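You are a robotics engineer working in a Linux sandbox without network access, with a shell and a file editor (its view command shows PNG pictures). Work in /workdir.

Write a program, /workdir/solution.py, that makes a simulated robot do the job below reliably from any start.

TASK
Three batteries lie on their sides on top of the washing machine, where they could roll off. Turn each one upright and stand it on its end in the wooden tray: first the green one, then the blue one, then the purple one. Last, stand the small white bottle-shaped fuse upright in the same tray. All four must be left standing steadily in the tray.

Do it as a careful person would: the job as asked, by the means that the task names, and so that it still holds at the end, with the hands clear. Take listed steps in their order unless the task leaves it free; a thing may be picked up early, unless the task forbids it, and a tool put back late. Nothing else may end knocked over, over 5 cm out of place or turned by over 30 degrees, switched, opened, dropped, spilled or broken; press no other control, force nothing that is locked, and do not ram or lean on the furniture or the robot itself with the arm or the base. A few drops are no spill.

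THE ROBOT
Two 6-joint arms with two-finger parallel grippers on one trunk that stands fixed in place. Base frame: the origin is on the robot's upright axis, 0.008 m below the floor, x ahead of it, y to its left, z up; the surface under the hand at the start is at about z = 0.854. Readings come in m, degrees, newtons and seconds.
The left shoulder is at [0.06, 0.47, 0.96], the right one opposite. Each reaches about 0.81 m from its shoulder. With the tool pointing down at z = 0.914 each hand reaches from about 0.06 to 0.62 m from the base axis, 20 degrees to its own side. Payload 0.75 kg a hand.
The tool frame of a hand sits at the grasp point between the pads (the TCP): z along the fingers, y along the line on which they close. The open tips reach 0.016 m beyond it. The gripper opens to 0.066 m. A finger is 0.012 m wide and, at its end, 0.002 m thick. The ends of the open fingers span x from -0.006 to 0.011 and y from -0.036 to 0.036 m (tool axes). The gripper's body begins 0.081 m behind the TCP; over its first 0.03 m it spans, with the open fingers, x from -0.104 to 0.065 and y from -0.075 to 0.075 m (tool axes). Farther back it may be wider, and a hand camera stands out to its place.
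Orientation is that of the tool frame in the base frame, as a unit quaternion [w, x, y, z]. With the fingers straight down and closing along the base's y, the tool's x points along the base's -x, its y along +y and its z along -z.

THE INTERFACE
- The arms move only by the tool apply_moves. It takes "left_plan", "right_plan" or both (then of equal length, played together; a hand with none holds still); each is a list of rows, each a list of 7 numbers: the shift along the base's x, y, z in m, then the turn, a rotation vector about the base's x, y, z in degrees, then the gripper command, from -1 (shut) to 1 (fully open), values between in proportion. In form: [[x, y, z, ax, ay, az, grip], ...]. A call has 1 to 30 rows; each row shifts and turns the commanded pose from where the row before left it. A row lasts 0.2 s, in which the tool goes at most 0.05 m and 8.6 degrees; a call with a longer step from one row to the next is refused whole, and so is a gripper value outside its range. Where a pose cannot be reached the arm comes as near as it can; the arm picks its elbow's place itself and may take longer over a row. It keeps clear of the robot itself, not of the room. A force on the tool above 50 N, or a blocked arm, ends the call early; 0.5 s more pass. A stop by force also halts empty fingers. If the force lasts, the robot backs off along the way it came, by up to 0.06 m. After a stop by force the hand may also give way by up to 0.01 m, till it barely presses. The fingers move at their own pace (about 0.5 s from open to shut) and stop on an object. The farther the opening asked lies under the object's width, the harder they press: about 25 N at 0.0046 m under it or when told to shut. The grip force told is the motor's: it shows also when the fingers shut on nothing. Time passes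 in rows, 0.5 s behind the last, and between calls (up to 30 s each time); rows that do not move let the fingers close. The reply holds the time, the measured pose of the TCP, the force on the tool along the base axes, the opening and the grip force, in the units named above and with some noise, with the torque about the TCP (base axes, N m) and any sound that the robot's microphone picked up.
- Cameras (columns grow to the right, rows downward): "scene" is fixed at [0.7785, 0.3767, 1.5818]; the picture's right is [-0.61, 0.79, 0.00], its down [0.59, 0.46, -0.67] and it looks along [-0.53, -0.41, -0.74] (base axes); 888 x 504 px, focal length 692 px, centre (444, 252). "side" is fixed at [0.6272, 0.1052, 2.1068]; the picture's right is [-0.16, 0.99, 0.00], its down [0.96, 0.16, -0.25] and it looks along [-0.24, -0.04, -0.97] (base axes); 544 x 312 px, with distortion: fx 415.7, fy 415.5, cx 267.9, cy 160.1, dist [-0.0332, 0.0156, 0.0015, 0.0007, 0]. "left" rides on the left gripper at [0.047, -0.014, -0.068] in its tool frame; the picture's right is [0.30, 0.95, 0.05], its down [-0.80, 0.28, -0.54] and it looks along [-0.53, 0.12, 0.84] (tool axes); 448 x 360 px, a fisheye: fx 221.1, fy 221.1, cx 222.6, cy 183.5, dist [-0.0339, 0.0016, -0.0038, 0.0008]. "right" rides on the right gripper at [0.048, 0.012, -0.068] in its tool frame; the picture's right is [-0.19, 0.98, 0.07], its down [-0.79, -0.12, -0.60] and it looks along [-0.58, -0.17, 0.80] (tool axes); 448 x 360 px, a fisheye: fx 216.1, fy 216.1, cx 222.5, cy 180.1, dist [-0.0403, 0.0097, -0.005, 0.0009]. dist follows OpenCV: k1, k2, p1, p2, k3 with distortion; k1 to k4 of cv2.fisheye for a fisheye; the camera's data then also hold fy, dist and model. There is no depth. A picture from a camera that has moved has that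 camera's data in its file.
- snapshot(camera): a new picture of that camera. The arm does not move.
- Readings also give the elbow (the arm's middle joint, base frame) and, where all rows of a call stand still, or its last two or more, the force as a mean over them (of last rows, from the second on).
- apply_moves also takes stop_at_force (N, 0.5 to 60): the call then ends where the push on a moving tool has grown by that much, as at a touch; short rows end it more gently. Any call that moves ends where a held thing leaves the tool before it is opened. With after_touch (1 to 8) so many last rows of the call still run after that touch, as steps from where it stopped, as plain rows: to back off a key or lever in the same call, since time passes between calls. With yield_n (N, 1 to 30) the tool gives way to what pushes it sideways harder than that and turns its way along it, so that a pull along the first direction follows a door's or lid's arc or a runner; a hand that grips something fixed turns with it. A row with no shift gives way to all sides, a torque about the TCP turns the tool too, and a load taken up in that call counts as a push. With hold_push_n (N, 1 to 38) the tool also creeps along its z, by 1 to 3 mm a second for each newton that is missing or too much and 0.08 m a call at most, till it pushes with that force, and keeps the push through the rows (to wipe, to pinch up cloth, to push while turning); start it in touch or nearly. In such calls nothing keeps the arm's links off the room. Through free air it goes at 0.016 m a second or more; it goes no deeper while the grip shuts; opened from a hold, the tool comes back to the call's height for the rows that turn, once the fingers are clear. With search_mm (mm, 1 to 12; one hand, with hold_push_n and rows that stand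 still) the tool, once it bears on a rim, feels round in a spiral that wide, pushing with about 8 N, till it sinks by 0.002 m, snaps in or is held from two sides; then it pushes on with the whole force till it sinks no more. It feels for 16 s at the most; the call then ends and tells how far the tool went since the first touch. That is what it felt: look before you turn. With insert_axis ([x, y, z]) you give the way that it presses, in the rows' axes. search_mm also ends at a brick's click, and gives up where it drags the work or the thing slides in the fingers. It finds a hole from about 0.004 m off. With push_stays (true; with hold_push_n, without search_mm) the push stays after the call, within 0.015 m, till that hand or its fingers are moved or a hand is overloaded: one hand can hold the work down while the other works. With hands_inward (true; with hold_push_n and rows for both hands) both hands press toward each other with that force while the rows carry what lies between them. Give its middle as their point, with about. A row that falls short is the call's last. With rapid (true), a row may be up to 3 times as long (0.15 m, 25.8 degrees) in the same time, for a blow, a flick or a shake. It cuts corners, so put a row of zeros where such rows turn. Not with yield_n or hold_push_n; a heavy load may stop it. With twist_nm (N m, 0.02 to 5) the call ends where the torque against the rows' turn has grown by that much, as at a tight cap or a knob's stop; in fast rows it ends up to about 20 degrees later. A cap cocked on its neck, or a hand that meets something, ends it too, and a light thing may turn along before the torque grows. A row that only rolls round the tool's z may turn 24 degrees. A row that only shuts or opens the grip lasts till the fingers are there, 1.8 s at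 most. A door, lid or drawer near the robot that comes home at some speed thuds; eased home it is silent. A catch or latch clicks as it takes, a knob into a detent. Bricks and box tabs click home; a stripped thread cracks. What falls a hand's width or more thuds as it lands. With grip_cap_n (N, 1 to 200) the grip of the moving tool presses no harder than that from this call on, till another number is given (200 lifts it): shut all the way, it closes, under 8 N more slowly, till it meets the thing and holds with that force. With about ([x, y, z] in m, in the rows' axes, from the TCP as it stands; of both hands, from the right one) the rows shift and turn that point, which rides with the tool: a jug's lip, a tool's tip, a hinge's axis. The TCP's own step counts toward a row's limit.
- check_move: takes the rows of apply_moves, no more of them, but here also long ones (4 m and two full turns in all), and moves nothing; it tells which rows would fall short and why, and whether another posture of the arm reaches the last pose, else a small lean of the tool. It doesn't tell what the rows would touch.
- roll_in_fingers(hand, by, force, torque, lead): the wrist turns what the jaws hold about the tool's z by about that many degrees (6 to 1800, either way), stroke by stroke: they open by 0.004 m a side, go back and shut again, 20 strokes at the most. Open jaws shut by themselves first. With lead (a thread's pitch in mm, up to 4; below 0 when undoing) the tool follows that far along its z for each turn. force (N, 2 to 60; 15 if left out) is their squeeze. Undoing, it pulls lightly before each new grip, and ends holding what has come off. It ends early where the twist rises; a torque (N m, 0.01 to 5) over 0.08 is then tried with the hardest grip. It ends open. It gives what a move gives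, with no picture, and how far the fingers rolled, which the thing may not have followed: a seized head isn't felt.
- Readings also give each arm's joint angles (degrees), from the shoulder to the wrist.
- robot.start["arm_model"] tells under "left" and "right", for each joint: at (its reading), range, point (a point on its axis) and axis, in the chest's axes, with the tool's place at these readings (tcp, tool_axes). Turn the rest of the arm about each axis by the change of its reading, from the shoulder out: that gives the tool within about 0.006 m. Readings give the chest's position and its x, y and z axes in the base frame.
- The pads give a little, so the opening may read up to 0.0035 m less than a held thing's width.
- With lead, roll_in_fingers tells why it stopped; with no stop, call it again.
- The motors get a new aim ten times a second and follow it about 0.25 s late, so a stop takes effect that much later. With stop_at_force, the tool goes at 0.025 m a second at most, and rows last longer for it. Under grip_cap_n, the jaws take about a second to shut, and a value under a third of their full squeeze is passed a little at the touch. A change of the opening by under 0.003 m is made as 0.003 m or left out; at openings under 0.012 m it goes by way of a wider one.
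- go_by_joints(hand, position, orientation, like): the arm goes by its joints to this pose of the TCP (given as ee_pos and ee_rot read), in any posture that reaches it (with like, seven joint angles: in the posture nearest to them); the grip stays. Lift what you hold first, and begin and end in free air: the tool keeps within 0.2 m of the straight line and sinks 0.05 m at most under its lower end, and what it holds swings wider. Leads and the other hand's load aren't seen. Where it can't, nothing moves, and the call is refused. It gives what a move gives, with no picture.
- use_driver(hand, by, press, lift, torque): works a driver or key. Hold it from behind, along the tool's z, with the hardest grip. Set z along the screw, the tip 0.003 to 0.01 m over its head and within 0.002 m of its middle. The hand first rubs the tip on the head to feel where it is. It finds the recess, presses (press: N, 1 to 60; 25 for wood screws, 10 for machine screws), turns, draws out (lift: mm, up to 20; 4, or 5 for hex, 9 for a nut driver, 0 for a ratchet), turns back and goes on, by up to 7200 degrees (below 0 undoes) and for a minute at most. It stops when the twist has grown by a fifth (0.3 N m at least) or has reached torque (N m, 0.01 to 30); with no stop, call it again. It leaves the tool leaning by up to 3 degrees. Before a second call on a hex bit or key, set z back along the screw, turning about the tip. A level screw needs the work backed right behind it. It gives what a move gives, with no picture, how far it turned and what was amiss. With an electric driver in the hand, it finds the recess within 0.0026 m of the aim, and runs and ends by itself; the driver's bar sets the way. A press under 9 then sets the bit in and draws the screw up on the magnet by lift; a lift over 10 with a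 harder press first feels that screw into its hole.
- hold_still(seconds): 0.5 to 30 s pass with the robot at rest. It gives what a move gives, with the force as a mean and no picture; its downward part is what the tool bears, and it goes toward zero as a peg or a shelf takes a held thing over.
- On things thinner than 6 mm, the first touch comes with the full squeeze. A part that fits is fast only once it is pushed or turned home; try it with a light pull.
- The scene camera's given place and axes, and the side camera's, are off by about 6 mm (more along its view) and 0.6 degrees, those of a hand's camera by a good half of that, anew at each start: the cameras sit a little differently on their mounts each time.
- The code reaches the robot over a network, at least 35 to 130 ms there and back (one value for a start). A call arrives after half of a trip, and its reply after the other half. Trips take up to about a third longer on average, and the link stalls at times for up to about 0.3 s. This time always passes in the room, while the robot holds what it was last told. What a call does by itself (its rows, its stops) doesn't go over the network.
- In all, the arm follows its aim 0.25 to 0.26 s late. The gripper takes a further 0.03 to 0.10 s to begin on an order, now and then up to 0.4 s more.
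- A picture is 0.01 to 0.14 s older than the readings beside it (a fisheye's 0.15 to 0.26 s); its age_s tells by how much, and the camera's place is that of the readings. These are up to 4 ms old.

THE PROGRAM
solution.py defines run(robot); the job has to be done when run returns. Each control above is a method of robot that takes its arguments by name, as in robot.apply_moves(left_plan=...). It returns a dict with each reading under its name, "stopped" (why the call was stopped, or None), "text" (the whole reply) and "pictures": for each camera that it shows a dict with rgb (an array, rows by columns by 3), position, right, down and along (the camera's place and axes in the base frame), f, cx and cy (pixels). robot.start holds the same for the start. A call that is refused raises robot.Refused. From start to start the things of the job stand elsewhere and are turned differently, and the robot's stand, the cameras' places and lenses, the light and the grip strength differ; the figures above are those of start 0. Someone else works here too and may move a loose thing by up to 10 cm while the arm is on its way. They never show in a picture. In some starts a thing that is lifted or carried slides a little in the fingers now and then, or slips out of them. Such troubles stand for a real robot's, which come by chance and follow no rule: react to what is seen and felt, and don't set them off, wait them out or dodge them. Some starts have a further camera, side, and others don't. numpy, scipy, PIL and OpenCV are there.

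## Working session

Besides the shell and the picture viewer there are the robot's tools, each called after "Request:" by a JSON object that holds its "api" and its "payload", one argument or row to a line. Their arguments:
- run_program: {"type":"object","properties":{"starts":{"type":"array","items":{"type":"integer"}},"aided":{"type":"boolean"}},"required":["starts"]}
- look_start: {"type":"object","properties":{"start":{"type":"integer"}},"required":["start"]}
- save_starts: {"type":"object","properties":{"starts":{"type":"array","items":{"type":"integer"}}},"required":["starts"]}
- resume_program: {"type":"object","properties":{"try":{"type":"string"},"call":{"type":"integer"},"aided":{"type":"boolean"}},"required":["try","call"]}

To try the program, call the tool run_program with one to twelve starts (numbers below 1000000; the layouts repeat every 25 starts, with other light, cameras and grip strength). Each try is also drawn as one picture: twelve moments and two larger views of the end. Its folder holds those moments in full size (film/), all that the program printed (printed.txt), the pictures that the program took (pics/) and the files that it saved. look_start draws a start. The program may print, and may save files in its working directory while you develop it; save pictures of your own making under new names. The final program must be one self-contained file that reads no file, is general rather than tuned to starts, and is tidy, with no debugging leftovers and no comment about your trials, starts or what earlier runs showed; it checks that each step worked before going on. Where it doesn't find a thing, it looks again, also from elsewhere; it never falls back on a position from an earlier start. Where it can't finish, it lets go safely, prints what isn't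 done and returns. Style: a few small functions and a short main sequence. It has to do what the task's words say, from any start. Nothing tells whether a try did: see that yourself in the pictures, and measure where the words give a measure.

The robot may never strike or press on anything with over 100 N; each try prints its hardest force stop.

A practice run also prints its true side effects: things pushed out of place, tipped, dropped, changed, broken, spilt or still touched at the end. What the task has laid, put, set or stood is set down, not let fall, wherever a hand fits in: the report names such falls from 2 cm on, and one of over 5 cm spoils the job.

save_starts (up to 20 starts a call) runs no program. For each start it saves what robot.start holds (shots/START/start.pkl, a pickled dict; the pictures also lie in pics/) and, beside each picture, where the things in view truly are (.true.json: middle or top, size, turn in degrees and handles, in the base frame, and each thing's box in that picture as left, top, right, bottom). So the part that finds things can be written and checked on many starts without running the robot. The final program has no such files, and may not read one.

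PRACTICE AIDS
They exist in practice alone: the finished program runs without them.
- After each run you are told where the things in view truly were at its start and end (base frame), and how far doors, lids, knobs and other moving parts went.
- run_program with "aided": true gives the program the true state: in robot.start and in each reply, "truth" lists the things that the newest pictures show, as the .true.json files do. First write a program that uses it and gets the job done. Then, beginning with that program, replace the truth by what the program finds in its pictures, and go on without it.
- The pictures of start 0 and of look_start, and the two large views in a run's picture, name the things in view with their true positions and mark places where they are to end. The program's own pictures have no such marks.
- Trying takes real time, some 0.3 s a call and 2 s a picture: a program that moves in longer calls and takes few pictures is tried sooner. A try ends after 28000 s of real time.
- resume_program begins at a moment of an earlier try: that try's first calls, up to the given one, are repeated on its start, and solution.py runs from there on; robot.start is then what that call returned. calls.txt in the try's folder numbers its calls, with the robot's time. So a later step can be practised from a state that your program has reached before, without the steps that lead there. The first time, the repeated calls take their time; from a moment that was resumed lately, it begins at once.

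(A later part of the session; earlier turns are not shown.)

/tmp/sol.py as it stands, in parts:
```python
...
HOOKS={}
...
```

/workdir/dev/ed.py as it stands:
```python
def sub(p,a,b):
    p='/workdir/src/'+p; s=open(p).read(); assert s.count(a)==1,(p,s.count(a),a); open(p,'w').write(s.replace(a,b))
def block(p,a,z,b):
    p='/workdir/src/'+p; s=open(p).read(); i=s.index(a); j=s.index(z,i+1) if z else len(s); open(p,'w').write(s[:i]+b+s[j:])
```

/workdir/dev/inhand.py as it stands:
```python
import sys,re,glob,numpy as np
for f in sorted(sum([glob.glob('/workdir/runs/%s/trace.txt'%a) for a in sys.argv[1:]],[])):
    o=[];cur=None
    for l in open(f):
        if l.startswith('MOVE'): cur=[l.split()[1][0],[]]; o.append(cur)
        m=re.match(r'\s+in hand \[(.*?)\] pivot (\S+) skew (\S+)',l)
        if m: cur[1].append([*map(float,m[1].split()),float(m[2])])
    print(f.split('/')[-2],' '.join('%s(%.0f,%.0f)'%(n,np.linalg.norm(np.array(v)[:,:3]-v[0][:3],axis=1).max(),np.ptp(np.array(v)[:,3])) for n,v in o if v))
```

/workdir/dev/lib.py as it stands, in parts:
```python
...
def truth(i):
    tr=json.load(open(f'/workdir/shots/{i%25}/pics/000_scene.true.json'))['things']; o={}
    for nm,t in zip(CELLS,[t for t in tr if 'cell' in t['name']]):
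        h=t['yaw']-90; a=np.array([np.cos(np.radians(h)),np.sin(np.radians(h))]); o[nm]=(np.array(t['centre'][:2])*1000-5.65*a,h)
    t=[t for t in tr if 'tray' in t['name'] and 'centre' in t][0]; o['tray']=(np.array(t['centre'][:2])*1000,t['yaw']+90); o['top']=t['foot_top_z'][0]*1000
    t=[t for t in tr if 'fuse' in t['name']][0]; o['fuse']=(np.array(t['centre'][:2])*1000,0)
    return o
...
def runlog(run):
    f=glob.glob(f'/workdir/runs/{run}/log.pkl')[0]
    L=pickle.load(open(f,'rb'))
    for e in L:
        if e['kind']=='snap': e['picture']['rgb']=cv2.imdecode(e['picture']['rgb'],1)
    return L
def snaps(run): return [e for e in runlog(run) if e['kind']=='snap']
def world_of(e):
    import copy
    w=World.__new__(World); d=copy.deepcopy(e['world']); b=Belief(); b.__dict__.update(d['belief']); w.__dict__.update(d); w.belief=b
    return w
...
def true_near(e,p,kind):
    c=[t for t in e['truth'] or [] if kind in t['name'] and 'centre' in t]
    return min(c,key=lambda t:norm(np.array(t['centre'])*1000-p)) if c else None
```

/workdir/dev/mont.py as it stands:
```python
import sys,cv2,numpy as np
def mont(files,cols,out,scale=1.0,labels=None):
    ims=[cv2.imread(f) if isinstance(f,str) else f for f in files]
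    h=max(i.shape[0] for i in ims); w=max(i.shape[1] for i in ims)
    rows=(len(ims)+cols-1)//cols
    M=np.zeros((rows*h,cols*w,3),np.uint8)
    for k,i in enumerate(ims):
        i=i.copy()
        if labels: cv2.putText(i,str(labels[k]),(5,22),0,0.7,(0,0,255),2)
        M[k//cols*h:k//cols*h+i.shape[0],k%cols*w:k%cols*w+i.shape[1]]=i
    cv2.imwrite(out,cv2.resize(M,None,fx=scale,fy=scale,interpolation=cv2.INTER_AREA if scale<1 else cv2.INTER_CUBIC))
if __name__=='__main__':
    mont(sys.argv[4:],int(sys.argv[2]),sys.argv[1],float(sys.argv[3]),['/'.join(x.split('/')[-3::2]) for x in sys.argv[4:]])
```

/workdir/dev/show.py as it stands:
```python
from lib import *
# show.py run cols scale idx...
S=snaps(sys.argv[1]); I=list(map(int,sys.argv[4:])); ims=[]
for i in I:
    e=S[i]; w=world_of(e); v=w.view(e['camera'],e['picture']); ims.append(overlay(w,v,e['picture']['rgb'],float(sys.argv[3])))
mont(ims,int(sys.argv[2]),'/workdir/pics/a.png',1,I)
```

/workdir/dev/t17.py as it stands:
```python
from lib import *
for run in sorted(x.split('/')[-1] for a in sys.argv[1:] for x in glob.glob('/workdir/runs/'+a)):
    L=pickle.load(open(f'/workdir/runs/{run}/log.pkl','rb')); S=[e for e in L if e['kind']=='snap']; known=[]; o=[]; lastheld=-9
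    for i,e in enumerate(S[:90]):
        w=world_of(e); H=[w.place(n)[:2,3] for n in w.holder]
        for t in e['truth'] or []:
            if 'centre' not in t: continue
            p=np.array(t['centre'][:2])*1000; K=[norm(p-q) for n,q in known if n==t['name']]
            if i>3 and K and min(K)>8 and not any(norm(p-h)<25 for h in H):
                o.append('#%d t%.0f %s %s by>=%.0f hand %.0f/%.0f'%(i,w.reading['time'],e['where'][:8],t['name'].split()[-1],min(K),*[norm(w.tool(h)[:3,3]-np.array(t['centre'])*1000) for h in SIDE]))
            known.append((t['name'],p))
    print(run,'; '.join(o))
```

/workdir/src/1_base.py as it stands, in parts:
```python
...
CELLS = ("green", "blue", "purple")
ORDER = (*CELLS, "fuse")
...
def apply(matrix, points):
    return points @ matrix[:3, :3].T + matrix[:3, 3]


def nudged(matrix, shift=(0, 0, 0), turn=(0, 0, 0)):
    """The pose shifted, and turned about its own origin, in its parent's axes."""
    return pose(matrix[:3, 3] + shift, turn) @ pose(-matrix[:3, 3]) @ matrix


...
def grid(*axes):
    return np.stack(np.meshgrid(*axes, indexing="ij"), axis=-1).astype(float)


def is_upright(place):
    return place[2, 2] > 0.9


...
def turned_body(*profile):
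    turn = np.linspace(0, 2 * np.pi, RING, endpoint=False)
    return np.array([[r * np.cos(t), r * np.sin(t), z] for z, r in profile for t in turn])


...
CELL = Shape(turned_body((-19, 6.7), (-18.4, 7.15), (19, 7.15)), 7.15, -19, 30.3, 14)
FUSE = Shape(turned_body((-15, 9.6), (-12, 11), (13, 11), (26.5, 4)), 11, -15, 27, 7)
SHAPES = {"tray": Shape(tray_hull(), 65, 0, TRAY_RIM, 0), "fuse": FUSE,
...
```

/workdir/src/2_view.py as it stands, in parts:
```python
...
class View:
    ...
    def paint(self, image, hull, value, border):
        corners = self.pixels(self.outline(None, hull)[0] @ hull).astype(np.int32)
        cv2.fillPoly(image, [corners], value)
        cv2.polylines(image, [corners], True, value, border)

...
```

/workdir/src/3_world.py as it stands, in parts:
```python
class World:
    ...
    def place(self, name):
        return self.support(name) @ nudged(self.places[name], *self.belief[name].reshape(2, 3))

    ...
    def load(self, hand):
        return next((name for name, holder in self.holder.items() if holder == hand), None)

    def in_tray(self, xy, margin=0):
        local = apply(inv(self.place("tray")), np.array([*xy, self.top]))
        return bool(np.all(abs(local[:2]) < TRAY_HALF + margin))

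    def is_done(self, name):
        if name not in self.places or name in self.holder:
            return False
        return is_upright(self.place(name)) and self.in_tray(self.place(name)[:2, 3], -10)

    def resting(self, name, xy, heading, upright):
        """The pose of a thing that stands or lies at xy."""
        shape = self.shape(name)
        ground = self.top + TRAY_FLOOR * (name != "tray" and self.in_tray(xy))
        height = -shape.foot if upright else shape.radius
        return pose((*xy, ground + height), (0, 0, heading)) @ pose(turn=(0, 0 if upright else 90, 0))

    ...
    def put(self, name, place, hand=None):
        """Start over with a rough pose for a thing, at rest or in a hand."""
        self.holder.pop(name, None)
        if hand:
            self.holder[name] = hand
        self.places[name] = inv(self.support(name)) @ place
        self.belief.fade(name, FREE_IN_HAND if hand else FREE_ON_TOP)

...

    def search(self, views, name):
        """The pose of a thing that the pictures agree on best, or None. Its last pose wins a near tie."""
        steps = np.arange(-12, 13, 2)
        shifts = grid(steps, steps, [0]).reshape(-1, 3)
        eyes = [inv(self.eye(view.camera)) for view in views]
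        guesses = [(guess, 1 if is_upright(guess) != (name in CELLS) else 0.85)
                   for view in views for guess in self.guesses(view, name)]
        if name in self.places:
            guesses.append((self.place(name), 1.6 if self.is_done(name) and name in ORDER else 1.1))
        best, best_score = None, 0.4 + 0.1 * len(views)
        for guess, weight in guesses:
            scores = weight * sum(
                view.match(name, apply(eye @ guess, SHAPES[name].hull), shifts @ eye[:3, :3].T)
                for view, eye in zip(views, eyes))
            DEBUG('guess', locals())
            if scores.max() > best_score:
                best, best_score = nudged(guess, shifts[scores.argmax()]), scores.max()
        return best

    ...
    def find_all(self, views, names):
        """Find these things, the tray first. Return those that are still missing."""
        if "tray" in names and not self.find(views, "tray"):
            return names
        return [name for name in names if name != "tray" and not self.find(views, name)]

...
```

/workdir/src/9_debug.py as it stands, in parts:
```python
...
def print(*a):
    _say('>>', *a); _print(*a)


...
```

Request:
{"api": "run_program", "payload": {
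  "starts": [13,11,17,18,19,20,21,22,23,24],
  "aided": true
}}

```text
start 13: the program ran to its end; ended at 304 s after 196 calls; force stops 0; side effects: none; picture: runs/011_start13/film.png
truly, at the start (base frame, m): rechargeable cell middle [0.437, -0.046, 0.859], turned 38.0 degrees; peg tray top [0.608, 0.047, 0.855], turned -92.0 degrees; rechargeable cell middle [0.419, 0.293, 0.859], turned 100.0 degrees; rechargeable cell middle [0.452, 0.121, 0.859], turned -144.0 degrees; bottle fuse middle [0.564, -0.045, 0.872], turned -100.0 degrees; washing machine power button middle [0.322, -0.151, 0.805], slid to -0.0 (shut 0.0, open 0.003); washing machine start button middle [0.319, -0.191, 0.805], slid to -0.0 (shut 0.0, open 0.003); washing machine program dial middle [0.335, 0.08, 0.802], turned to -24.0 degrees (shut -120.0, open 120.0); soap drawer middle [0.454, 0.253, 0.784], slid to 0.0 (shut 0.0, open 0.19); peg tray middle [0.608, 0.047, 0.864], turned -92.0 degrees; beaker middle [0.704, 0.275, 0.899], turned -78.0 degrees; dryer water tank middle [0.437, -0.452, 0.794], turned -95.0 degrees
truly, at the end (base frame, m): rechargeable cell middle [0.607, 0.016, 0.88], turned 119.0 degrees; peg tray top [0.61, 0.048, 0.855], turned -92.0 degrees; rechargeable cell middle [0.608, 0.081, 0.88], turned 20.0 degrees; rechargeable cell middle [0.551, 0.081, 0.88], turned 100.0 degrees; bottle fuse middle [0.547, 0.019, 0.876], turned -157.0 degrees; washing machine start button middle [0.319, -0.191, 0.805], slid to -0.0 (shut 0.0, open 0.003); washing machine power button middle [0.322, -0.151, 0.805], slid to -0.0 (shut 0.0, open 0.003); dryer water tank middle [0.437, -0.452, 0.794], turned -95.0 degrees; soap drawer middle [0.454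, 0.253, 0.784], slid to 0.0 (shut 0.0, open 0.19); washing machine program dial middle [0.335, 0.08, 0.802], turned to -24.0 degrees (shut -120.0, open 120.0)
truly, parts that move: washing machine power button slides from 0 (shut) to 3 (open) mm: -0 at the start, -0 to -0 on the way, -0 at the end; washing machine start button slides from 0 (shut) to 3 (open) mm: -0 at the start, -0 to -0 on the way, -0 at the end; washing machine program dial turns from -120 (shut) to 120 (open) degrees: -24 at the start, -24 to -24 on the way, -24 at the end; soap drawer slides from 0 (shut) to 190 (open) mm: 0 at the start, 0 to 0 on the way, 0 at the end; tumble dryer program dial turns from -100 (shut) to 100 (open) degrees: -100 at the start, -100 to -100 on the way, -100 at the end; washing machine door turns from 0 (shut) to 125 (open) degrees: 0 at the start, 0 to 0 on the way, 0 at the end

start 11: the program ran to its end; ended at 258 s after 170 calls; force stops 0; side effects: none; picture: runs/011_start11/film.png
truly, at the start (base frame, m): rechargeable cell middle [0.357, 0.279, 0.853], turned 157.0 degrees; peg tray top [0.535, 0.075, 0.849], turned -68.0 degrees; rechargeable cell middle [0.371, 0.079, 0.853], turned -136.0 degrees; rechargeable cell middle [0.393, 0.198, 0.853], turned -165.0 degrees; bottle fuse middle [0.365, -0.017, 0.867], turned -50.0 degrees; washing machine program dial middle [0.267, 0.069, 0.797], turned to -24.0 degrees (shut -120.0, open 120.0); washing machine power button middle [0.286, -0.162, 0.8], slid to -0.0 (shut 0.0, open 0.003); washing machine start button middle [0.288, -0.202, 0.8], slid to -0.0 (shut 0.0, open 0.003); peg tray middle [0.535, 0.075, 0.858], turned -68.0 degrees; soap drawer middle [0.361, 0.256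, 0.778], slid to 0.0 (shut 0.0, open 0.19); lid middle [0.778, 0.231, 1.035], turned -133.0 degrees; furniture polish can middle [0.778, 0.231, 0.943], turned -133.0 degrees
truly, at the end (base frame, m): rechargeable cell middle [0.602, 0.067, 0.874], turned -75.0 degrees; peg tray top [0.535, 0.075, 0.849], turned -68.0 degrees; rechargeable cell middle [0.581, 0.125, 0.874], turned 28.0 degrees; rechargeable cell middle [0.523, 0.105, 0.874], turned 21.0 degrees; bottle fuse middle [0.546, 0.048, 0.871], turned -99.0 degrees; washing machine start button middle [0.288, -0.202, 0.8], slid to -0.0 (shut 0.0, open 0.003); washing machine power button middle [0.286, -0.162, 0.8], slid to -0.0 (shut 0.0, open 0.003); soap drawer middle [0.361, 0.256, 0.778], slid to 0.0 (shut 0.0, open 0.19); dryer water tank middle [0.441, -0.444, 0.789], turned -87.0 degrees; washing machine program dial middle [0.267, 0.069, 0.797], turned to -24.0 degrees (shut -120.0, open 120.0); peg tray middle [0.535, 0.075, 0.858], turned -68.0 degrees; tumble dryer program dial middle [0.291, -0.661, 0.794], turned to -100.0 degrees (shut -100.0, open 100.0)
truly, parts that move: washing machine program dial turns from -120 (shut) to 120 (open) degrees: -24 at the start, -24 to -24 on the way, -24 at the end; washing machine power button slides from 0 (shut) to 3 (open) mm: -0 at the start, -0 to -0 on the way, -0 at the end; washing machine start button slides from 0 (shut) to 3 (open) mm: -0 at the start, -0 to -0 on the way, -0 at the end; soap drawer slides from 0 (shut) to 190 (open) mm: 0 at the start, 0 to 0 on the way, 0 at the end; tumble dryer program dial turns from -100 (shut) to 100 (open) degrees: -100 at the start, -100 to -100 on the way, -100 at the end; washing machine door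 turns from 0 (shut) to 125 (open) degrees: 0 at the start, 0 to 0 on the way, 0 at the end
Setback - green: isn't where it was seen before

start 17: the program ran to its end; ended at 254 s after 162 calls; force stops 0; side effects: none; picture: runs/011_start17/film.png
truly, at the start (base frame, m): rechargeable cell middle [0.39, 0.11, 0.845], turned -175.0 degrees; peg tray top [0.594, 0.041, 0.841], turned -100.0 degrees; rechargeable cell middle [0.459, 0.294, 0.845], turned -70.0 degrees; rechargeable cell middle [0.448, 0.084, 0.845], turned 149.0 degrees; bottle fuse middle [0.436, -0.036, 0.859], turned -114.0 degrees; lid middle [0.625, 0.238, 1.027], turned 120.0 degrees; furniture polish can middle [0.625, 0.238, 0.935], turned 120.0 degrees; washing machine power button middle [0.302, -0.134, 0.792], slid to -0.0 (shut 0.0, open 0.003); soap drawer middle [0.446, 0.265, 0.77], slid to 0.0 (shut 0.0, open 0.19); washing machine start button middle [0.297, -0.174, 0.792], slid to -0.0 (shut 0.0, open 0.003); washing machine program dial middle [0.322, 0.097, 0.789], turned to -24.0 degrees (shut -120.0, open 120.0); peg tray middle [0.594, 0.041, 0.85], turned -100.0 degrees
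truly, at the end (base frame, m): rechargeable cell middle [0.658, 0.061, 0.866], turned 69.0 degrees; peg tray top [0.594, 0.041, 0.841], turned -100.0 degrees; rechargeable cell middle [0.601, 0.069, 0.866], turned 91.0 degrees; rechargeable cell middle [0.539, 0.08, 0.866], turned 90.0 degrees; bottle fuse middle [0.529, 0.023, 0.863], turned -118.0 degrees; washing machine start button middle [0.297, -0.174, 0.792], slid to -0.0 (shut 0.0, open 0.003); washing machine power button middle [0.302, -0.134, 0.792], slid to -0.0 (shut 0.0, open 0.003); dryer water tank middle [0.407, -0.438, 0.781], turned -97.0 degrees; soap drawer middle [0.446, 0.265, 0.77], slid to 0.0 (shut 0.0, open 0.19); washing machine program dial middle [0.322, 0.097, 0.789], turned to -24.0 degrees (shut -120.0, open 120.0); lid middle [0.625, 0.238, 1.027], turned 120.0 degrees; furniture polish can middle [0.625, 0.238, 0.935], turned 120.0 degrees; tumble dryer program dial middle [0.223, -0.627, 0.786], turned to -100.0 degrees (shut -100.0, open 100.0)
truly, parts that move: washing machine power button slides from 0 (shut) to 3 (open) mm: -0 at the start, -0 to -0 on the way, -0 at the end; soap drawer slides from 0 (shut) to 190 (open) mm: 0 at the start, 0 to 0 on the way, 0 at the end; washing machine start button slides from 0 (shut) to 3 (open) mm: -0 at the start, -0 to -0 on the way, -0 at the end; washing machine program dial turns from -120 (shut) to 120 (open) degrees: -24 at the start, -24 to -24 on the way, -24 at the end; tumble dryer program dial turns from -100 (shut) to 100 (open) degrees: -100 at the start, -100 to -100 on the way, -100 at the end; washing machine door turns from 0 (shut) to 125 (open) degrees: 0 at the start, 0 to 0 on the way, 0 at the end

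start 18: the program ran to its end; ended at 297 s after 195 calls; force stops 0; side effects: none; picture: runs/011_start18/film.png
truly, at the start (base frame, m): rechargeable cell middle [0.483, 0.113, 0.853], turned -78.0 degrees; peg tray top [0.574, -0.069, 0.85], turned -86.0 degrees; rechargeable cell middle [0.547, 0.032, 0.853], turned -96.0 degrees; rechargeable cell middle [0.527, -0.178, 0.853], turned 48.0 degrees; bottle fuse middle [0.437, -0.171, 0.867], turned 96.0 degrees; washing machine power button middle [0.304, -0.268, 0.8], slid to -0.0 (shut 0.0, open 0.003); washing machine start button middle [0.3, -0.308, 0.8], slid to -0.0 (shut 0.0, open 0.003); washing machine program dial middle [0.32, -0.037, 0.797], turned to -24.0 degrees (shut -120.0, open 120.0); peg tray middle [0.574, -0.069, 0.859], turned -86.0 degrees; soap drawer middle [0.439, 0.135, 0.778], slid to 0.0 (shut 0.0, open 0.19); box of plasters middle [0.786, -0.214, 0.899], turned -128.0 degrees; dryer water tank middle [0.416, -0.57, 0.789], turned -95.0 degrees
truly, at the end (base frame, m): rechargeable cell middle [0.571, -0.039, 0.875], turned 40.0 degrees; peg tray top [0.574, -0.069, 0.85], turned -86.0 degrees; recycling stand middle [-2.195, -1.349, 0.35], turned -95.0 degrees; rechargeable cell middle [0.512, -0.042, 0.875], turned 0.0 degrees; rechargeable cell middle [0.576, -0.1, 0.875], turned 180.0 degrees; bottle fuse middle [0.515, -0.105, 0.871], turned 83.0 degrees; washing machine start button middle [0.3, -0.308, 0.8], slid to -0.0 (shut 0.0, open 0.003); washing machine power button middle [0.304, -0.268, 0.8], slid to -0.0 (shut 0.0, open 0.003); soap drawer middle [0.439, 0.135, 0.778], slid to 0.0 (shut 0.0, open 0.19); washing machine program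 dial middle [0.32, -0.037, 0.797], turned to -24.0 degrees (shut -120.0, open 120.0); dryer water tank middle [0.416, -0.57, 0.789], turned -95.0 degrees; peg tray middle [0.574, -0.069, 0.859], turned -86.0 degrees
truly, parts that move: washing machine power button slides from 0 (shut) to 3 (open) mm: -0 at the start, -0 to -0 on the way, -0 at the end; washing machine start button slides from 0 (shut) to 3 (open) mm: -0 at the start, -0 to -0 on the way, -0 at the end; washing machine program dial turns from -120 (shut) to 120 (open) degrees: -24 at the start, -24 to -24 on the way, -24 at the end; soap drawer slides from 0 (shut) to 190 (open) mm: 0 at the start, 0 to 0 on the way, 0 at the end; washing machine door turns from 0 (shut) to 125 (open) degrees: 0 at the start, 0 to 0 on the way, 0 at the end

start 19: the program ran to its end; ended at 308 s after 193 calls; force stops 0; side effects: none; picture: runs/011_start19/film.png
truly, at the start (base frame, m): rechargeable cell middle [0.381, 0.137, 0.856], turned -134.0 degrees; peg tray top [0.551, 0.036, 0.853], turned -91.0 degrees; rechargeable cell middle [0.389, -0.124, 0.856], turned -5.0 degrees; rechargeable cell middle [0.496, 0.243, 0.856], turned -102.0 degrees; bottle fuse middle [0.429, -0.118, 0.87], turned -148.0 degrees; washing machine program dial middle [0.278, 0.067, 0.8], turned to -24.0 degrees (shut -120.0, open 120.0); washing machine power button middle [0.268, -0.165, 0.803], slid to -0.0 (shut 0.0, open 0.003); washing machine start button middle [0.266, -0.205, 0.803], slid to -0.0 (shut 0.0, open 0.003); soap drawer middle [0.392, 0.241, 0.781], slid to 0.0 (shut 0.0, open 0.19); peg tray middle [0.551, 0.036, 0.861], turned -91.0 degrees; beaker middle [0.704, 0.213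, 0.897], turned -27.0 degrees; lid middle [0.747, -0.163, 0.972], turned -76.0 degrees; stain powder tub middle [0.747, -0.163, 0.911], turned -76.0 degrees
truly, at the end (base frame, m): rechargeable cell middle [0.609, 0.006, 0.878], turned 50.0 degrees; peg tray top [0.551, 0.036, 0.853], turned -91.0 degrees; rechargeable cell middle [0.548, 0.004, 0.878], turned 158.0 degrees; rechargeable cell middle [0.553, 0.066, 0.878], turned 8.0 degrees; bottle fuse middle [0.492, 0.006, 0.874], turned -119.0 degrees; washing machine start button middle [0.266, -0.205, 0.803], slid to -0.0 (shut 0.0, open 0.003); washing machine power button middle [0.268, -0.165, 0.803], slid to -0.0 (shut 0.0, open 0.003); soap drawer middle [0.392, 0.241, 0.781], slid to 0.0 (shut 0.0, open 0.19); dryer water tank middle [0.389, -0.463, 0.792], turned -94.0 degrees; washing machine program dial middle [0.278, 0.067, 0.8], turned to -24.0 degrees (shut -120.0, open 120.0); peg tray middle [0.551, 0.036, 0.861], turned -91.0 degrees; tumble dryer program dial middle [0.214, -0.661, 0.797], turned to -100.0 degrees (shut -100.0, open 100.0)
truly, parts that move: washing machine program dial turns from -120 (shut) to 120 (open) degrees: -24 at the start, -24 to -24 on the way, -24 at the end; washing machine power button slides from 0 (shut) to 3 (open) mm: -0 at the start, -0 to -0 on the way, -0 at the end; washing machine start button slides from 0 (shut) to 3 (open) mm: -0 at the start, -0 to -0 on the way, -0 at the end; soap drawer slides from 0 (shut) to 190 (open) mm: 0 at the start, 0 to 0 on the way, 0 at the end; tumble dryer program dial turns from -100 (shut) to 100 (open) degrees: -100 at the start, -100 to -100 on the way, -100 at the end; washing machine door turns from 0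 (shut) to 125 (open) degrees: 0 at the start, 0 to 0 on the way, 0 at the end

start 20: the program ran to its end; ended at 377 s after 231 calls; force stops 0; side effects: none; picture: runs/011_start20/film.png
truly, at the start (base frame, m): rechargeable cell middle [0.39, 0.077, 0.845], turned -139.0 degrees; peg tray top [0.524, -0.013, 0.842], turned -86.0 degrees; rechargeable cell middle [0.355, 0.247, 0.845], turned -8.0 degrees; rechargeable cell middle [0.339, -0.067, 0.845], turned 28.0 degrees; bottle fuse middle [0.403, -0.1, 0.859], turned -55.0 degrees; washing machine power button middle [0.264, -0.212, 0.792], slid to -0.0 (shut 0.0, open 0.003); washing machine start button middle [0.261, -0.252, 0.792], slid to -0.0 (shut 0.0, open 0.003); washing machine program dial middle [0.274, 0.02, 0.789], turned to -24.0 degrees (shut -120.0, open 120.0); peg tray middle [0.524, -0.013, 0.85], turned -86.0 degrees; soap drawer middle [0.39, 0.194, 0.77], slid to 0.0 (shut 0.0, open 0.19); dryer water tank middle [0.383, -0.51, 0.781], turned -94.0 degrees
truly, at the end (base frame, m): rechargeable cell middle [0.581, 0.024, 0.867], turned 38.0 degrees; peg tray top [0.525, -0.013, 0.842], turned -86.0 degrees; rechargeable cell middle [0.522, 0.018, 0.867], turned 10.0 degrees; rechargeable cell middle [0.526, -0.045, 0.867], turned 180.0 degrees; bottle fuse middle [0.464, 0.014, 0.863], turned -64.0 degrees; washing machine start button middle [0.261, -0.252, 0.792], slid to -0.0 (shut 0.0, open 0.003); washing machine power button middle [0.264, -0.212, 0.792], slid to -0.0 (shut 0.0, open 0.003); soap drawer middle [0.39, 0.194, 0.77], slid to 0.0 (shut 0.0, open 0.19); dryer water tank middle [0.383, -0.51, 0.781], turned -94.0 degrees; washing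 machine program dial middle [0.274, 0.02, 0.789], turned to -24.0 degrees (shut -120.0, open 120.0); peg tray middle [0.525, -0.013, 0.85], turned -86.0 degrees
truly, parts that move: washing machine power button slides from 0 (shut) to 3 (open) mm: -0 at the start, -0 to -0 on the way, -0 at the end; washing machine start button slides from 0 (shut) to 3 (open) mm: -0 at the start, -0 to -0 on the way, -0 at the end; washing machine program dial turns from -120 (shut) to 120 (open) degrees: -24 at the start, -24 to -24 on the way, -24 at the end; soap drawer slides from 0 (shut) to 190 (open) mm: 0 at the start, 0 to 0 on the way, 0 at the end; washing machine door turns from 0 (shut) to 125 (open) degrees: 0 at the start, 0 to 0 on the way, 0 at the end
Setback - green: isn't where it was seen before

start 21: the program ran to its end; ended at 256 s after 162 calls; force stops 0; side effects: none; picture: runs/011_start21/film.png
truly, at the start (base frame, m): rechargeable cell middle [0.374, 0.054, 0.855], turned 111.0 degrees; peg tray top [0.527, 0.049, 0.852], turned -92.0 degrees; rechargeable cell middle [0.411, -0.123, 0.855], turned -74.0 degrees; rechargeable cell middle [0.44, 0.205, 0.855], turned 81.0 degrees; bottle fuse middle [0.356, -0.015, 0.869], turned -158.0 degrees; washing machine power button middle [0.285, -0.163, 0.802], slid to -0.0 (shut 0.0, open 0.003); washing machine start button middle [0.286, -0.203, 0.802], slid to -0.0 (shut 0.0, open 0.003); washing machine program dial middle [0.272, 0.069, 0.799], turned to -24.0 degrees (shut -120.0, open 120.0); soap drawer middle [0.369, 0.254, 0.78], slid to 0.0 (shut 0.0, open 0.19); peg tray middle [0.527, 0.049, 0.861], turned -92.0 degrees; dryer water tank middle [0.434, -0.448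, 0.791], turned -88.0 degrees
truly, at the end (base frame, m): rechargeable cell middle [0.584, 0.018, 0.877], turned 69.0 degrees; peg tray top [0.527, 0.049, 0.852], turned -92.0 degrees; rechargeable cell middle [0.522, 0.019, 0.877], turned 170.0 degrees; rechargeable cell middle [0.588, 0.076, 0.877], turned 10.0 degrees; bottle fuse middle [0.528, 0.078, 0.873], turned 124.0 degrees; washing machine start button middle [0.286, -0.203, 0.802], slid to -0.0 (shut 0.0, open 0.003); soap drawer middle [0.369, 0.254, 0.78], slid to 0.0 (shut 0.0, open 0.19); washing machine power button middle [0.285, -0.163, 0.802], slid to -0.0 (shut 0.0, open 0.003); dryer water tank middle [0.434, -0.448, 0.791], turned -88.0 degrees; washing machine program dial middle [0.272, 0.069, 0.799], turned to -24.0 degrees (shut -120.0, open 120.0); peg tray middle [0.527, 0.049, 0.861], turned -92.0 degrees; tumble dryer program dial middle [0.28, -0.662, 0.796], turned to -100.0 degrees (shut -100.0, open 100.0)
truly, parts that move: washing machine power button slides from 0 (shut) to 3 (open) mm: -0 at the start, -0 to -0 on the way, -0 at the end; washing machine start button slides from 0 (shut) to 3 (open) mm: -0 at the start, -0 to -0 on the way, -0 at the end; washing machine program dial turns from -120 (shut) to 120 (open) degrees: -24 at the start, -24 to -24 on the way, -24 at the end; soap drawer slides from 0 (shut) to 190 (open) mm: 0 at the start, 0 to 0 on the way, 0 at the end; tumble dryer program dial turns from -100 (shut) to 100 (open) degrees: -100 at the start, -100 to -100 on the way, -100 at the end; washing machine door turns from 0 (shut) to 125 (open) degrees: 0 at the start, 0 to 0 on the way, 0 at the end

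start 22: the program ran to its end; ended at 243 s after 157 calls; force stops 0; side effects: none; picture: runs/011_start22/film.png
truly, at the start (base frame, m): rechargeable cell middle [0.471, 0.206, 0.861], turned -146.0 degrees; peg tray top [0.527, 0.057, 0.857], turned -103.0 degrees; rechargeable cell middle [0.393, 0.164, 0.861], turned -5.0 degrees; rechargeable cell middle [0.373, -0.048, 0.861], turned -4.0 degrees; bottle fuse middle [0.46, -0.071, 0.874], turned -22.0 degrees; washing machine power button middle [0.256, -0.139, 0.807], slid to -0.0 (shut 0.0, open 0.003); washing machine start button middle [0.254, -0.179, 0.807], slid to -0.0 (shut 0.0, open 0.003); peg tray middle [0.527, 0.057, 0.866], turned -103.0 degrees; washing machine program dial middle [0.257, 0.093, 0.804], turned to -24.0 degrees (shut -120.0, open 120.0); soap drawer middle [0.366, 0.272, 0.786], slid to 0.0 (shut 0.0, open 0.19); dryer water tank middle [0.387, -0.433, 0.796], turned -92.0 degrees
truly, at the end (base frame, m): rechargeable cell middle [0.592, 0.071, 0.882], turned 89.0 degrees; peg tray top [0.527, 0.057, 0.857], turned -103.0 degrees; rechargeable cell middle [0.577, 0.013, 0.882], turned 69.0 degrees; rechargeable cell middle [0.518, 0.024, 0.882], turned 180.0 degrees; bottle fuse middle [0.532, 0.088, 0.878], turned -85.0 degrees; washing machine start button middle [0.254, -0.179, 0.807], slid to -0.0 (shut 0.0, open 0.003); soap drawer middle [0.366, 0.272, 0.786], slid to 0.0 (shut 0.0, open 0.19); washing machine power button middle [0.256, -0.139, 0.807], slid to -0.0 (shut 0.0, open 0.003); dryer water tank middle [0.387, -0.433, 0.796], turned -92.0 degrees; washing machine program dial middle [0.257, 0.093, 0.804], turned to -24.0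 degrees (shut -120.0, open 120.0); peg tray middle [0.527, 0.057, 0.866], turned -103.0 degrees; tumble dryer program dial middle [0.219, -0.636, 0.801], turned to -100.0 degrees (shut -100.0, open 100.0); beaker middle [0.682, 0.298, 0.901], turned 42.0 degrees
truly, parts that move: washing machine power button slides from 0 (shut) to 3 (open) mm: -0 at the start, -0 to -0 on the way, -0 at the end; washing machine start button slides from 0 (shut) to 3 (open) mm: -0 at the start, -0 to -0 on the way, -0 at the end; washing machine program dial turns from -120 (shut) to 120 (open) degrees: -24 at the start, -24 to -24 on the way, -24 at the end; soap drawer slides from 0 (shut) to 190 (open) mm: 0 at the start, 0 to 0 on the way, 0 at the end; tumble dryer program dial turns from -100 (shut) to 100 (open) degrees: -100 at the start, -100 to -100 on the way, -100 at the end; washing machine door turns from 0 (shut) to 125 (open) degrees: 0 at the start, 0 to 0 on the way, 0 at the end

start 23: the program ran to its end; ended at 356 s after 221 calls; force stops 0; side effects: none; picture: runs/011_start23/film.png
truly, at the start (base frame, m): rechargeable cell middle [0.425, -0.054, 0.852], turned 6.0 degrees; peg tray top [0.571, -0.026, 0.849], turned -80.0 degrees; rechargeable cell middle [0.52, 0.152, 0.852], turned 74.0 degrees; rechargeable cell middle [0.439, 0.229, 0.852], turned -4.0 degrees; bottle fuse middle [0.436, -0.182, 0.866], turned -55.0 degrees; washing machine power button middle [0.301, -0.205, 0.799], slid to -0.0 (shut 0.0, open 0.003); washing machine program dial middle [0.316, 0.027, 0.796], turned to -24.0 degrees (shut -120.0, open 120.0); washing machine start button middle [0.297, -0.245, 0.799], slid to -0.0 (shut 0.0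, open 0.003); soap drawer middle [0.435, 0.198, 0.777], slid to 0.0 (shut 0.0, open 0.19); peg tray middle [0.571, -0.026, 0.858], turned -80.0 degrees; beaker middle [0.686, 0.184, 0.893], turned -153.0 degrees
truly, at the end (base frame, m): rechargeable cell middle [0.634, -0.047, 0.874], turned 110.0 degrees; peg tray top [0.571, -0.026, 0.849], turned -80.0 degrees; rechargeable cell middle [0.627, 0.013, 0.874], turned 40.0 degrees; rechargeable cell middle [0.566, 0.006, 0.874], turned 10.0 degrees; bottle fuse middle [0.506, -0.006, 0.87], turned -128.0 degrees; washing machine start button middle [0.297, -0.245, 0.799], slid to -0.0 (shut 0.0, open 0.003); washing machine power button middle [0.301, -0.205, 0.799], slid to -0.0 (shut 0.0, open 0.003); soap drawer middle [0.435, 0.198, 0.777], slid to 0.0 (shut 0.0, open 0.19); dryer water tank middle [0.414, -0.506, 0.788], turned -95.0 degrees; washing machine program dial middle [0.316, 0.027, 0.796], turned to -24.0 degrees (shut -120.0, open 120.0); peg tray middle [0.571, -0.026, 0.858], turned -80.0 degrees; beaker middle [0.686, 0.184, 0.893], turned -153.0 degrees
truly, parts that move: washing machine power button slides from 0 (shut) to 3 (open) mm: -0 at the start, -0 to -0 on the way, -0 at the end; washing machine program dial turns from -120 (shut) to 120 (open) degrees: -24 at the start, -24 to -24 on the way, -24 at the end; washing machine start button slides from 0 (shut) to 3 (open) mm: -0 at the start, -0 to -0 on the way, -0 at the end; soap drawer slides from 0 (shut) to 190 (open) mm: 0 at the start, 0 to 0 on the way, 0 at the end; washing machine door turns from 0 (shut) to 125 (open) degrees: 0 at the start, 0 to 0 on the way, 0 at the end

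start 24: the program ran to its end; ended at 213 s after 135 calls; force stops 0; side effects: none; picture: runs/011_start24/film.png
truly, at the start (base frame, m): rechargeable cell middle [0.376, 0.091, 0.85], turned -176.0 degrees; peg tray top [0.567, 0.036, 0.847], turned -74.0 degrees; rechargeable cell middle [0.417, 0.001, 0.85], turned -69.0 degrees; rechargeable cell middle [0.469, 0.179, 0.85], turned -9.0 degrees; bottle fuse middle [0.425, -0.067, 0.864], turned -102.0 degrees; washing machine program dial middle [0.3, 0.045, 0.794], turned to -24.0 degrees (shut -120.0, open 120.0); washing machine power button middle [0.322, -0.186, 0.797], slid to -0.0 (shut 0.0, open 0.003); soap drawer middle [0.39, 0.233, 0.775], slid to 0.0 (shut 0.0, open 0.19); washing machine start button middle [0.324, -0.226, 0.797], slid to -0.0 (shut 0.0, open 0.003); peg tray middle [0.567, 0.036, 0.855], turned -74.0 degrees
truly, at the end (base frame, m): rechargeable cell middle [0.616, 0.083, 0.872], turned 30.0 degrees; peg tray top [0.567, 0.036, 0.847], turned -74.0 degrees; rechargeable cell middle [0.56, 0.066, 0.872], turned 21.0 degrees; rechargeable cell middle [0.502, 0.05, 0.872], turned -1.0 degrees; bottle fuse middle [0.425, -0.067, 0.864], turned -102.0 degrees; washing machine start button middle [0.324, -0.226, 0.797], slid to -0.0 (shut 0.0, open 0.003); washing machine power button middle [0.322, -0.186, 0.797], slid to -0.0 (shut 0.0, open 0.003); soap drawer middle [0.39, 0.233, 0.775], slid to 0.0 (shut 0.0, open 0.19); dryer water tank middle [0.481, -0.466, 0.786], turned -86.0 degrees; washing machine program dial middle [0.3, 0.045, 0.794], turned to -24.0 degrees (shut -120.0, open 120.0); peg tray middle [0.567, 0.036, 0.855], turned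 -74.0 degrees
truly, parts that move: washing machine program dial turns from -120 (shut) to 120 (open) degrees: -24 at the start, -24 to -24 on the way, -24 at the end; washing machine power button slides from 0 (shut) to 3 (open) mm: -0 at the start, -0 to -0 on the way, -0 at the end; soap drawer slides from 0 (shut) to 190 (open) mm: 0 at the start, 0 to 0 on the way, 0 at the end; washing machine start button slides from 0 (shut) to 3 (open) mm: -0 at the start, -0 to -0 on the way, -0 at the end; washing machine door turns from 0 (shut) to 125 (open) degrees: 0 at the start, 0 to 0 on the way, 0 at the end
```

```bash
cd /workdir; grep -E "SURVEY" runs/011_start24/trace.txt | sed 's/.*fuse/fuse/' ; tail -8 runs/011_start24/trace.txt | cut -c1-250; python3 dev/inhand.py '011*'; grep -h early runs/011*/trace.txt | awk '{printf "%s ",$2}'; cd dev; python3 t17.py '011*'; N=$(grep -c '^#' ../runs/011_start24/trace.txt); grep '^#' ../runs/011_start24/trace.txt | tail -4 | cut -c1-30; python3 show.py 011_start24 2 1 $((N-3)) $((N-2)) $((N-1))
```

```text
fuse [425.0 -66.8] 86U s0.0 missing [] clutter 0 spots 0
fuse [424.9 -67.4] 77U s0.0 missing [] clutter 52 spots 65
fuse [425.2 -67.4] 70U s0.0 missing [] clutter 52 spots 67
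fuse'] clutter 52 spots 67
fuse [561.1 65.6] 103U s0.0 missing [] clutter 52 spots 66
    travel level max 168
    survey/park/travel l rows 15 err [1.3 -0.6 8.3] [0.4 -1.8 -0.7]
#58 t=212 scene survey
#59 t=212 side survey
#60 t=212 left survey fin 26/26 fin 33/36
#61 t=212 right survey fin 32/35 fin 22/23 tra 148/160 tra 153/160 tra 119/160 tra 137/160 gre 37/48 gre 0/48 gre 22/33 gre 34/48 blu 37/48 blu 0/48 blu 21/34 blu 36/48 pur 37/47 pur 0/48 pur 24/34 pur 23/34 fus 19/48 fus 17/48 fus 20/32 fus 25/48
SURVEY top 843.1 tray [567.3 34.0] 16U s0.0 green [615.4 80.4] 122U s6.8 blue [559.0 64.2] 125U s3.1 purple [501.9 48.6] 113U s7.9 fuse [561.1 65.6] 103U s0.0 missing [] clutter 52 spots 66
   offsets [-0.6 -0.4 0.5 2.7 -0.9 -0.7] [-1.0 0.1 -0.1 2.0 0.7 -0.7] sizes [-1.1 -1.4 -0.4 0.4 0.6]
011_start11 g(1,2) b(1,3) p(1,1) f(1,0)
011_start13 g(0,1) b(1,2) p(1,2) f(1,2) f(2,1)
011_start17 g(1,0) b(2,2) p(1,1) f(1,2)
011_start18 g(1,0) b(1,1) p(1,2) p(0,0) f(2,4)
011_start19 g(2,3) g(3,4) b(1,2) p(2,2) f(2,2)
011_start20 g(0,0) g(1,1) b(1,0) p(1,3) p(1,1) f(1,2)
011_start21 g(1,2) b(0,1) p(1,1) f(0,0)
011_start22 g(1,1) b(1,2) p(1,1) f(1,0)
011_start23 g(2,0) g(2,2) b(0,0) b(0,1) p(1,1) f(0,0)
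011_start24 g(1,1) b(2,2) p(1,0)
0.4 0.7 -0.1 -0.1 -0.4 -0.1 0.6 -0.4 -0.4 0.1 2.4 0.5 -0.9 1.7 0.4 0.1 0.8 0.1 0.1 2.3 1.3 1.3 0.7 0.2 1.4 -0.2 -0.3 0.3 0.5 0.2 0.5 0.6 -0.6 -0.5 0.1 -0.1 0.0 -0.3 1.1 0.5 2.1 -0.1 1.5 1.2 0.3 0.4 011_start11 #18 t70 pick cell by>=68 hand 86/633
011_start13 #4 t13 calibrat beaker by>=276 hand 441/689
011_start17 #5 t19 calibrat can by>=415 hand 385/538; #5 t19 calibrat lid by>=415 hand 394/531
011_start18 
011_start19 
011_start20 #32 t126 pick cell by>=74 hand 109/515
011_start21 #5 t18 calibrat beaker by>=342 hand 385/537
011_start22 #4 t13 calibrat beaker by>=169 hand 358/693
011_start23 
011_start24 
#58 t=212 scene survey
#59 t=212 side survey
#60 t=212 left survey fin 26/2
#61 t=212 right survey fin 32/
```

View /workdir/pics/a.png

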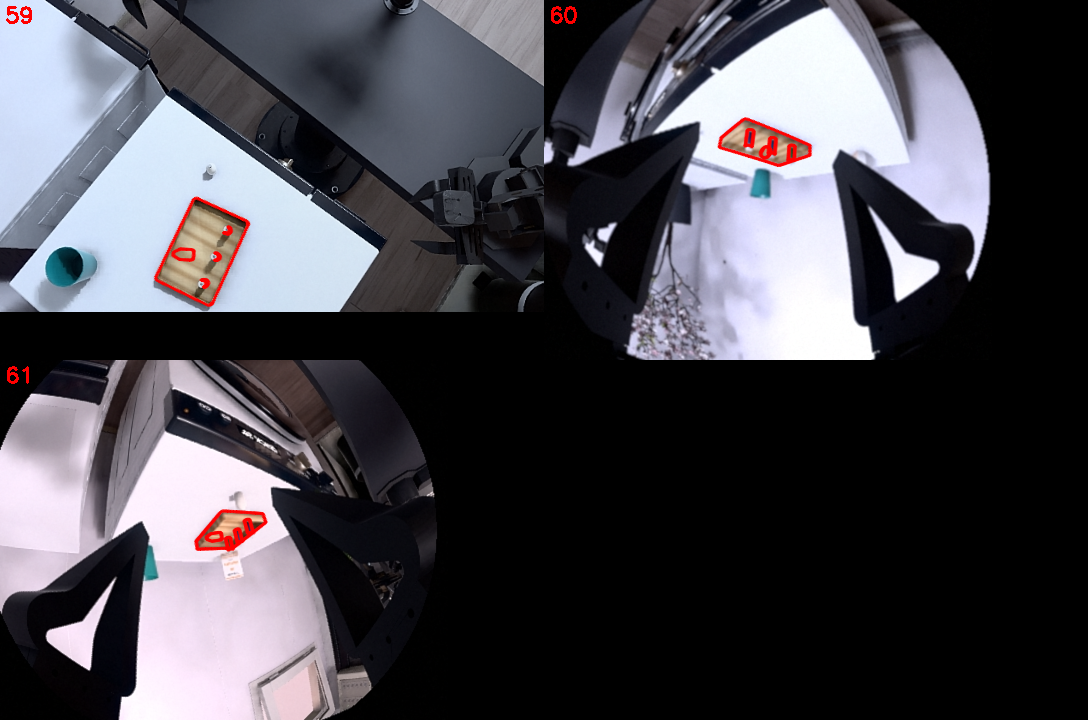

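```bash
cd /workdir/dev; python3 - <<'E'
from ed import *
block('3_world.py','    def search','        best, best_score','''    def likelihood(self, name, guess):
        """A weight for a guess: things seldom tip over, go far, or get across the tray's rim."""
        weight = 1 if is_upright(guess) != (name in CELLS) else 0.85
        if name in self.places and name != "tray":
            old, new = self.place(name)[:2, 3], guess[:2, 3]
            weight *= 0.75 ** sum([norm(new - old) > 130, self.in_tray(old) != self.in_tray(new)])
        return weight

    def search(self, views, name):
        """The pose of a thing that the pictures agree on best, or None. Its last pose wins a near tie."""
        steps = np.arange(-12, 13, 2)
        shifts = grid(steps, steps, [0]).reshape(-1, 3)
        eyes = [inv(self.eye(view.camera)) for view in views]
        for cell in self.places.keys() & CELLS if name == "fuse" else ():
            for view, eye in zip(views, eyes):
                view.paint(view.like["fuse"], apply(eye @ self.place(cell), CAP), 0, 2)
        guesses = [(guess, self.likelihood(name, guess)) for view in views for guess in self.guesses(view, name)]
        if name in self.places:
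            guesses.append((self.place(name), 1.6 if self.is_done(name) and name in ORDER else 1.1))
''')
sub('1_base.py','FUSE = Shape','CAP = turned_body((17, 8), (31, 8))\nFUSE = Shape')
E
cat > t18.py <<'E'
from lib import *
G=[]
HOOKS['guess']=lambda l:G.append((l['name'],nudged(l['guess'],l['shifts'][l['scores'].argmax()]),l['scores'].max(),l['weight']))
for run in sorted(x.split('/')[-1] for a in sys.argv[1:] for x in glob.glob('/workdir/runs/'+a)):
    S=snaps(run); o={n:[] for n in ORDER}
    for i,e in enumerate(S):
        if e['camera']!='scene' or e['where']!='survey': continue
        w=world_of(e)
        if run=='011_start24' and i>30: w.put('fuse',w.resting('fuse',(425,-67),0,True))
        V=[w.view(x['camera'],x['picture']) for x in S[i:i+len(w.mounts)]]; T=sum([x['truth'] for x in S[i:i+len(w.mounts)]],[]); G.clear()
        miss=w.find_all(V,[n for n in('tray',*ORDER) if n not in w.holder])
        for n in ORDER:
            if n in w.holder: continue
            def ok(p):
                t=true_near(dict(truth=T),p[:3,3],'fuse' if n=='fuse' else 'cell')
                return t is not None and norm(np.array(t['centre'])*1000-p[:3,3])<16 and is_upright(p)==(np.diff(t['foot_top_z'])[0]>.035)
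            g=[(ok(p),s) for m,p,s,_ in G if m==n]
            o[n].append((max([s for k,s in g if k],default=0),max([s for k,s in g if not k],default=0),i,n in miss))
    print(run,' | '.join('%s %.1f/%.1f#%d%s'%(n[0],*min(v,key=lambda a:a[0]/max(a[1],.8))[:3],''.join(' MISS%d'%a[2] for a in v if a[3])) for n,v in o.items()),flush=True)
E
(python3 t18.py '011*' > /tmp/a & python3 t18.py '009*' 010_start{7,8,9,10,12,14,15,16} > /tmp/b; wait); cat /tmp/a /tmp/b
```

```text
011_start11 g 2.2/0.9#0 | b 2.5/1.4#0 | p 2.5/1.2#0 | f 2.7/1.6#14
011_start13 g 2.3/1.2#0 | b 1.8/0.7#84 | p 2.4/1.3#0 | f 3.7/2.1#70
011_start17 g 1.9/1.0#0 | b 1.7/0.9#0 | p 1.8/0.8#0 | f 3.4/1.9#0
011_start18 g 2.8/1.2#0 | b 1.8/1.0#42 | p 2.3/0.9#70 | f 2.4/1.6#0
011_start19 g 2.0/1.0#70 | b 1.4/0.9#70 | p 2.2/1.0#70 | f 3.2/1.8#42
011_start20 g 2.0/1.3#0 | b 2.1/0.9#105 | p 2.7/1.4#0 | f 3.0/1.6#49
011_start21 g 2.7/1.3#0 | b 1.5/0.9#42 | p 2.3/1.2#0 | f 2.5/1.6#0
011_start22 g 2.3/1.1#0 | b 2.5/1.3#0 | p 1.9/1.1#14 | f 2.6/1.6#0
011_start23 g 2.3/1.4#0 | b 2.8/1.2#0 | p 2.3/1.1#0 | f 3.2/1.7#0
011_start24 g 2.2/0.8#0 | b 2.6/1.0#42 | p 2.6/1.0#0 | f 2.0/0.9#0
009_start1 g 2.7/1.4#29 | b 2.0/1.1#14 | p 2.4/1.0#0 | f 3.2/1.6#0
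009_start3 g 2.6/1.1#0 | b 2.3/1.0#74 | p 2.2/1.0#0 | f 3.1/2.0#0
009_start4 g 2.6/1.3#0 | b 2.0/1.0#59 | p 2.0/1.4#0 | f 2.4/1.3#0
009_start6 g 1.9/1.4#0 | b 1.7/1.0#54 | p 2.2/1.0#0 | f 2.0/1.2#24
010_start10 g 2.3/0.7#24 | b 2.7/1.2#34 | p 2.2/1.2#0 | f 2.8/1.5#0
010_start12 g 1.7/0.9#0 | b 1.7/0.7#62 | p 2.1/0.7#51 | f 3.6/1.8#0
010_start14 g 2.4/1.1#0 | b 1.6/1.0#54 | p 2.0/1.1#0 | f 3.1/1.5#34
010_start15 g 1.6/1.0#0 | b 1.3/0.8#55 | p 1.5/1.0#0 | f 3.4/2.2#0
010_start16 g 2.1/1.1#0 | b 3.1/1.1#34 | p 2.6/0.9#64 | f 3.3/1.6#24
010_start7 g 2.6/1.2#24 | b 1.4/0.7#75 MISS75 | p 1.7/0.7#75 | f 3.8/2.5#34
010_start8 g 2.5/0.9#0 | b 2.8/0.9#0 | p 3.2/1.2#54 | f 3.3/1.7#0
010_start9 g 1.9/1.3#19 | b 2.1/1.0#0 | p 2.5/1.2#29 | f 2.9/1.8#69
```

```bash
cd /workdir/dev; cat > t19.py <<'E'
from lib import *
# small nudges of things not held
for run in sorted(x.split('/')[-1] for a in sys.argv[1:] for x in glob.glob('/workdir/runs/'+a)):
    L=pickle.load(open(f'/workdir/runs/{run}/log.pkl','rb')); S=[e for e in L if e['kind']=='snap']; known=[]; o=[]
    for i,e in enumerate(S):
        w=world_of(e); H=[w.place(n)[:2,3] for n in w.holder]
        for t in e['truth'] or []:
            if 'centre' not in t: continue
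            p=np.array(t['centre'][:2])*1000; K=[norm(p-q) for n,q in known if n==t['name']]
            if K and 1.2<min(K)<20 and not any(norm(p-h)<25 for h in H):
                o.append('#%d %s %s %.1f'%(i,e['where'][:8],t['name'].split()[-1],min(K)))
            known.append((t['name'],p))
    print(run,'; '.join(o))
E
python3 t19.py '011*' '009*'; grep -E "MOVE|set_down/(set|tou|tra)|early|pick/" ../runs/011_start13/trace.txt | tail -32 | cut -c1-120
```

```text
009_start1 #39 survey cell 2.0; #69 survey fuse 1.4
009_start3 #74 survey cell 1.4
009_start4 
009_start6 #44 survey cell 1.4; #54 survey cell 1.4
011_start11 
011_start13 #27 set_down tray 1.4; #56 survey cell 1.4
011_start17 #70 survey fuse 1.4
011_start18 
011_start19 #70 survey cell 1.4
011_start20 
011_start21 #28 survey cell 2.2
011_start22 
011_start23 #70 survey cell 1.4
011_start24 #28 survey cell 1.4
    early 0.6
MOVE fuse right cost 19 tilt 38 -> [551.0 22.0]T
    pick/travel r rows 17 err [-1.8 -0.7 -6.0] [-1.3 1.8 0.0]
#61 t=226 scene pick/check_others
#62 t=226 side pick/check_others fus 44/48
    pick/settle r rows 7 err [-1.0 -0.6 -2.0] [-0.4 0.3 0.1]
    pick/settle r rows 1 err [0.9 0.4 0.8] [0.4 -0.3 0.0]
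    pick/settle r rows 1 err [-0.3 0.8 -0.1] [0.0 -0.1 0.1]
    pick/settle r rows 6 err [-1.0 -1.3 5.6] [-0.0 -0.4 -0.3]
    pick/settle r rows 2 err [-2.3 0.5 -2.3] [0.2 0.2 0.1]
    set_down/travel/rise_to r rows 5 err [2.5 0.4 -6.9] [-0.2 0.6 -0.1]
    set_down/travel r rows 8 err [0.7 0.2 5.3] [-2.0 -1.6 0.2]
    set_down/settle r rows 7 err [-0.8 1.3 3.4] [0.3 -0.2 -0.1]
    set_down/settle r rows 1 err [-0.9 -0.5 -0.3] [0.3 0.0 -0.1]
    set_down/touch_down r rows 8 err [0.5 -1.6 2.1] [-0.2 -0.1 -0.0]
    early -0.4
MOVE fuse left cost 12 tilt 38 -> [551.0 22.0]T
    pick/travel l rows 14 err [0.1 -0.4 -3.9] [1.6 1.0 -0.2]
#75 t=268 scene pick/check_others
#76 t=268 side pick/check_others fus 46/48
    pick/settle l rows 5 err [-1.9 2.6 0.5] [0.2 0.2 0.5]
    pick/settle l rows 1 err [-1.4 0.2 -1.4] [-0.0 0.1 -0.4]
    pick/settle l rows 1 err [0.8 -0.0 -0.3] [0.2 -0.4 0.2]
    pick/settle l rows 5 err [0.3 -1.2 2.0] [-0.0 -0.3 0.0]
    pick/settle l rows 1 err [-1.7 -0.5 -2.4] [-0.2 0.4 -0.2]
    set_down/travel/rise_to l rows 5 err [0.4 1.5 0.6] [0.2 0.0 0.5]
    set_down/travel l rows 7 err [1.1 -2.2 -0.7] [-0.6 1.0 -0.3]
    set_down/settle l rows 4 err [-0.2 1.1 2.9] [0.0 -0.0 -0.3]
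    set_down/settle l rows 1 err [-0.7 1.0 0.4] [0.1 -0.2 -0.0]
    set_down/settle l rows 1 err [-0.5 0.3 -2.5] [0.2 -0.0 0.0]
    set_down/touch_down l rows 7 err [-0.2 -0.6 2.1] [0.1 -0.2 -0.1]
    early -0.4
```

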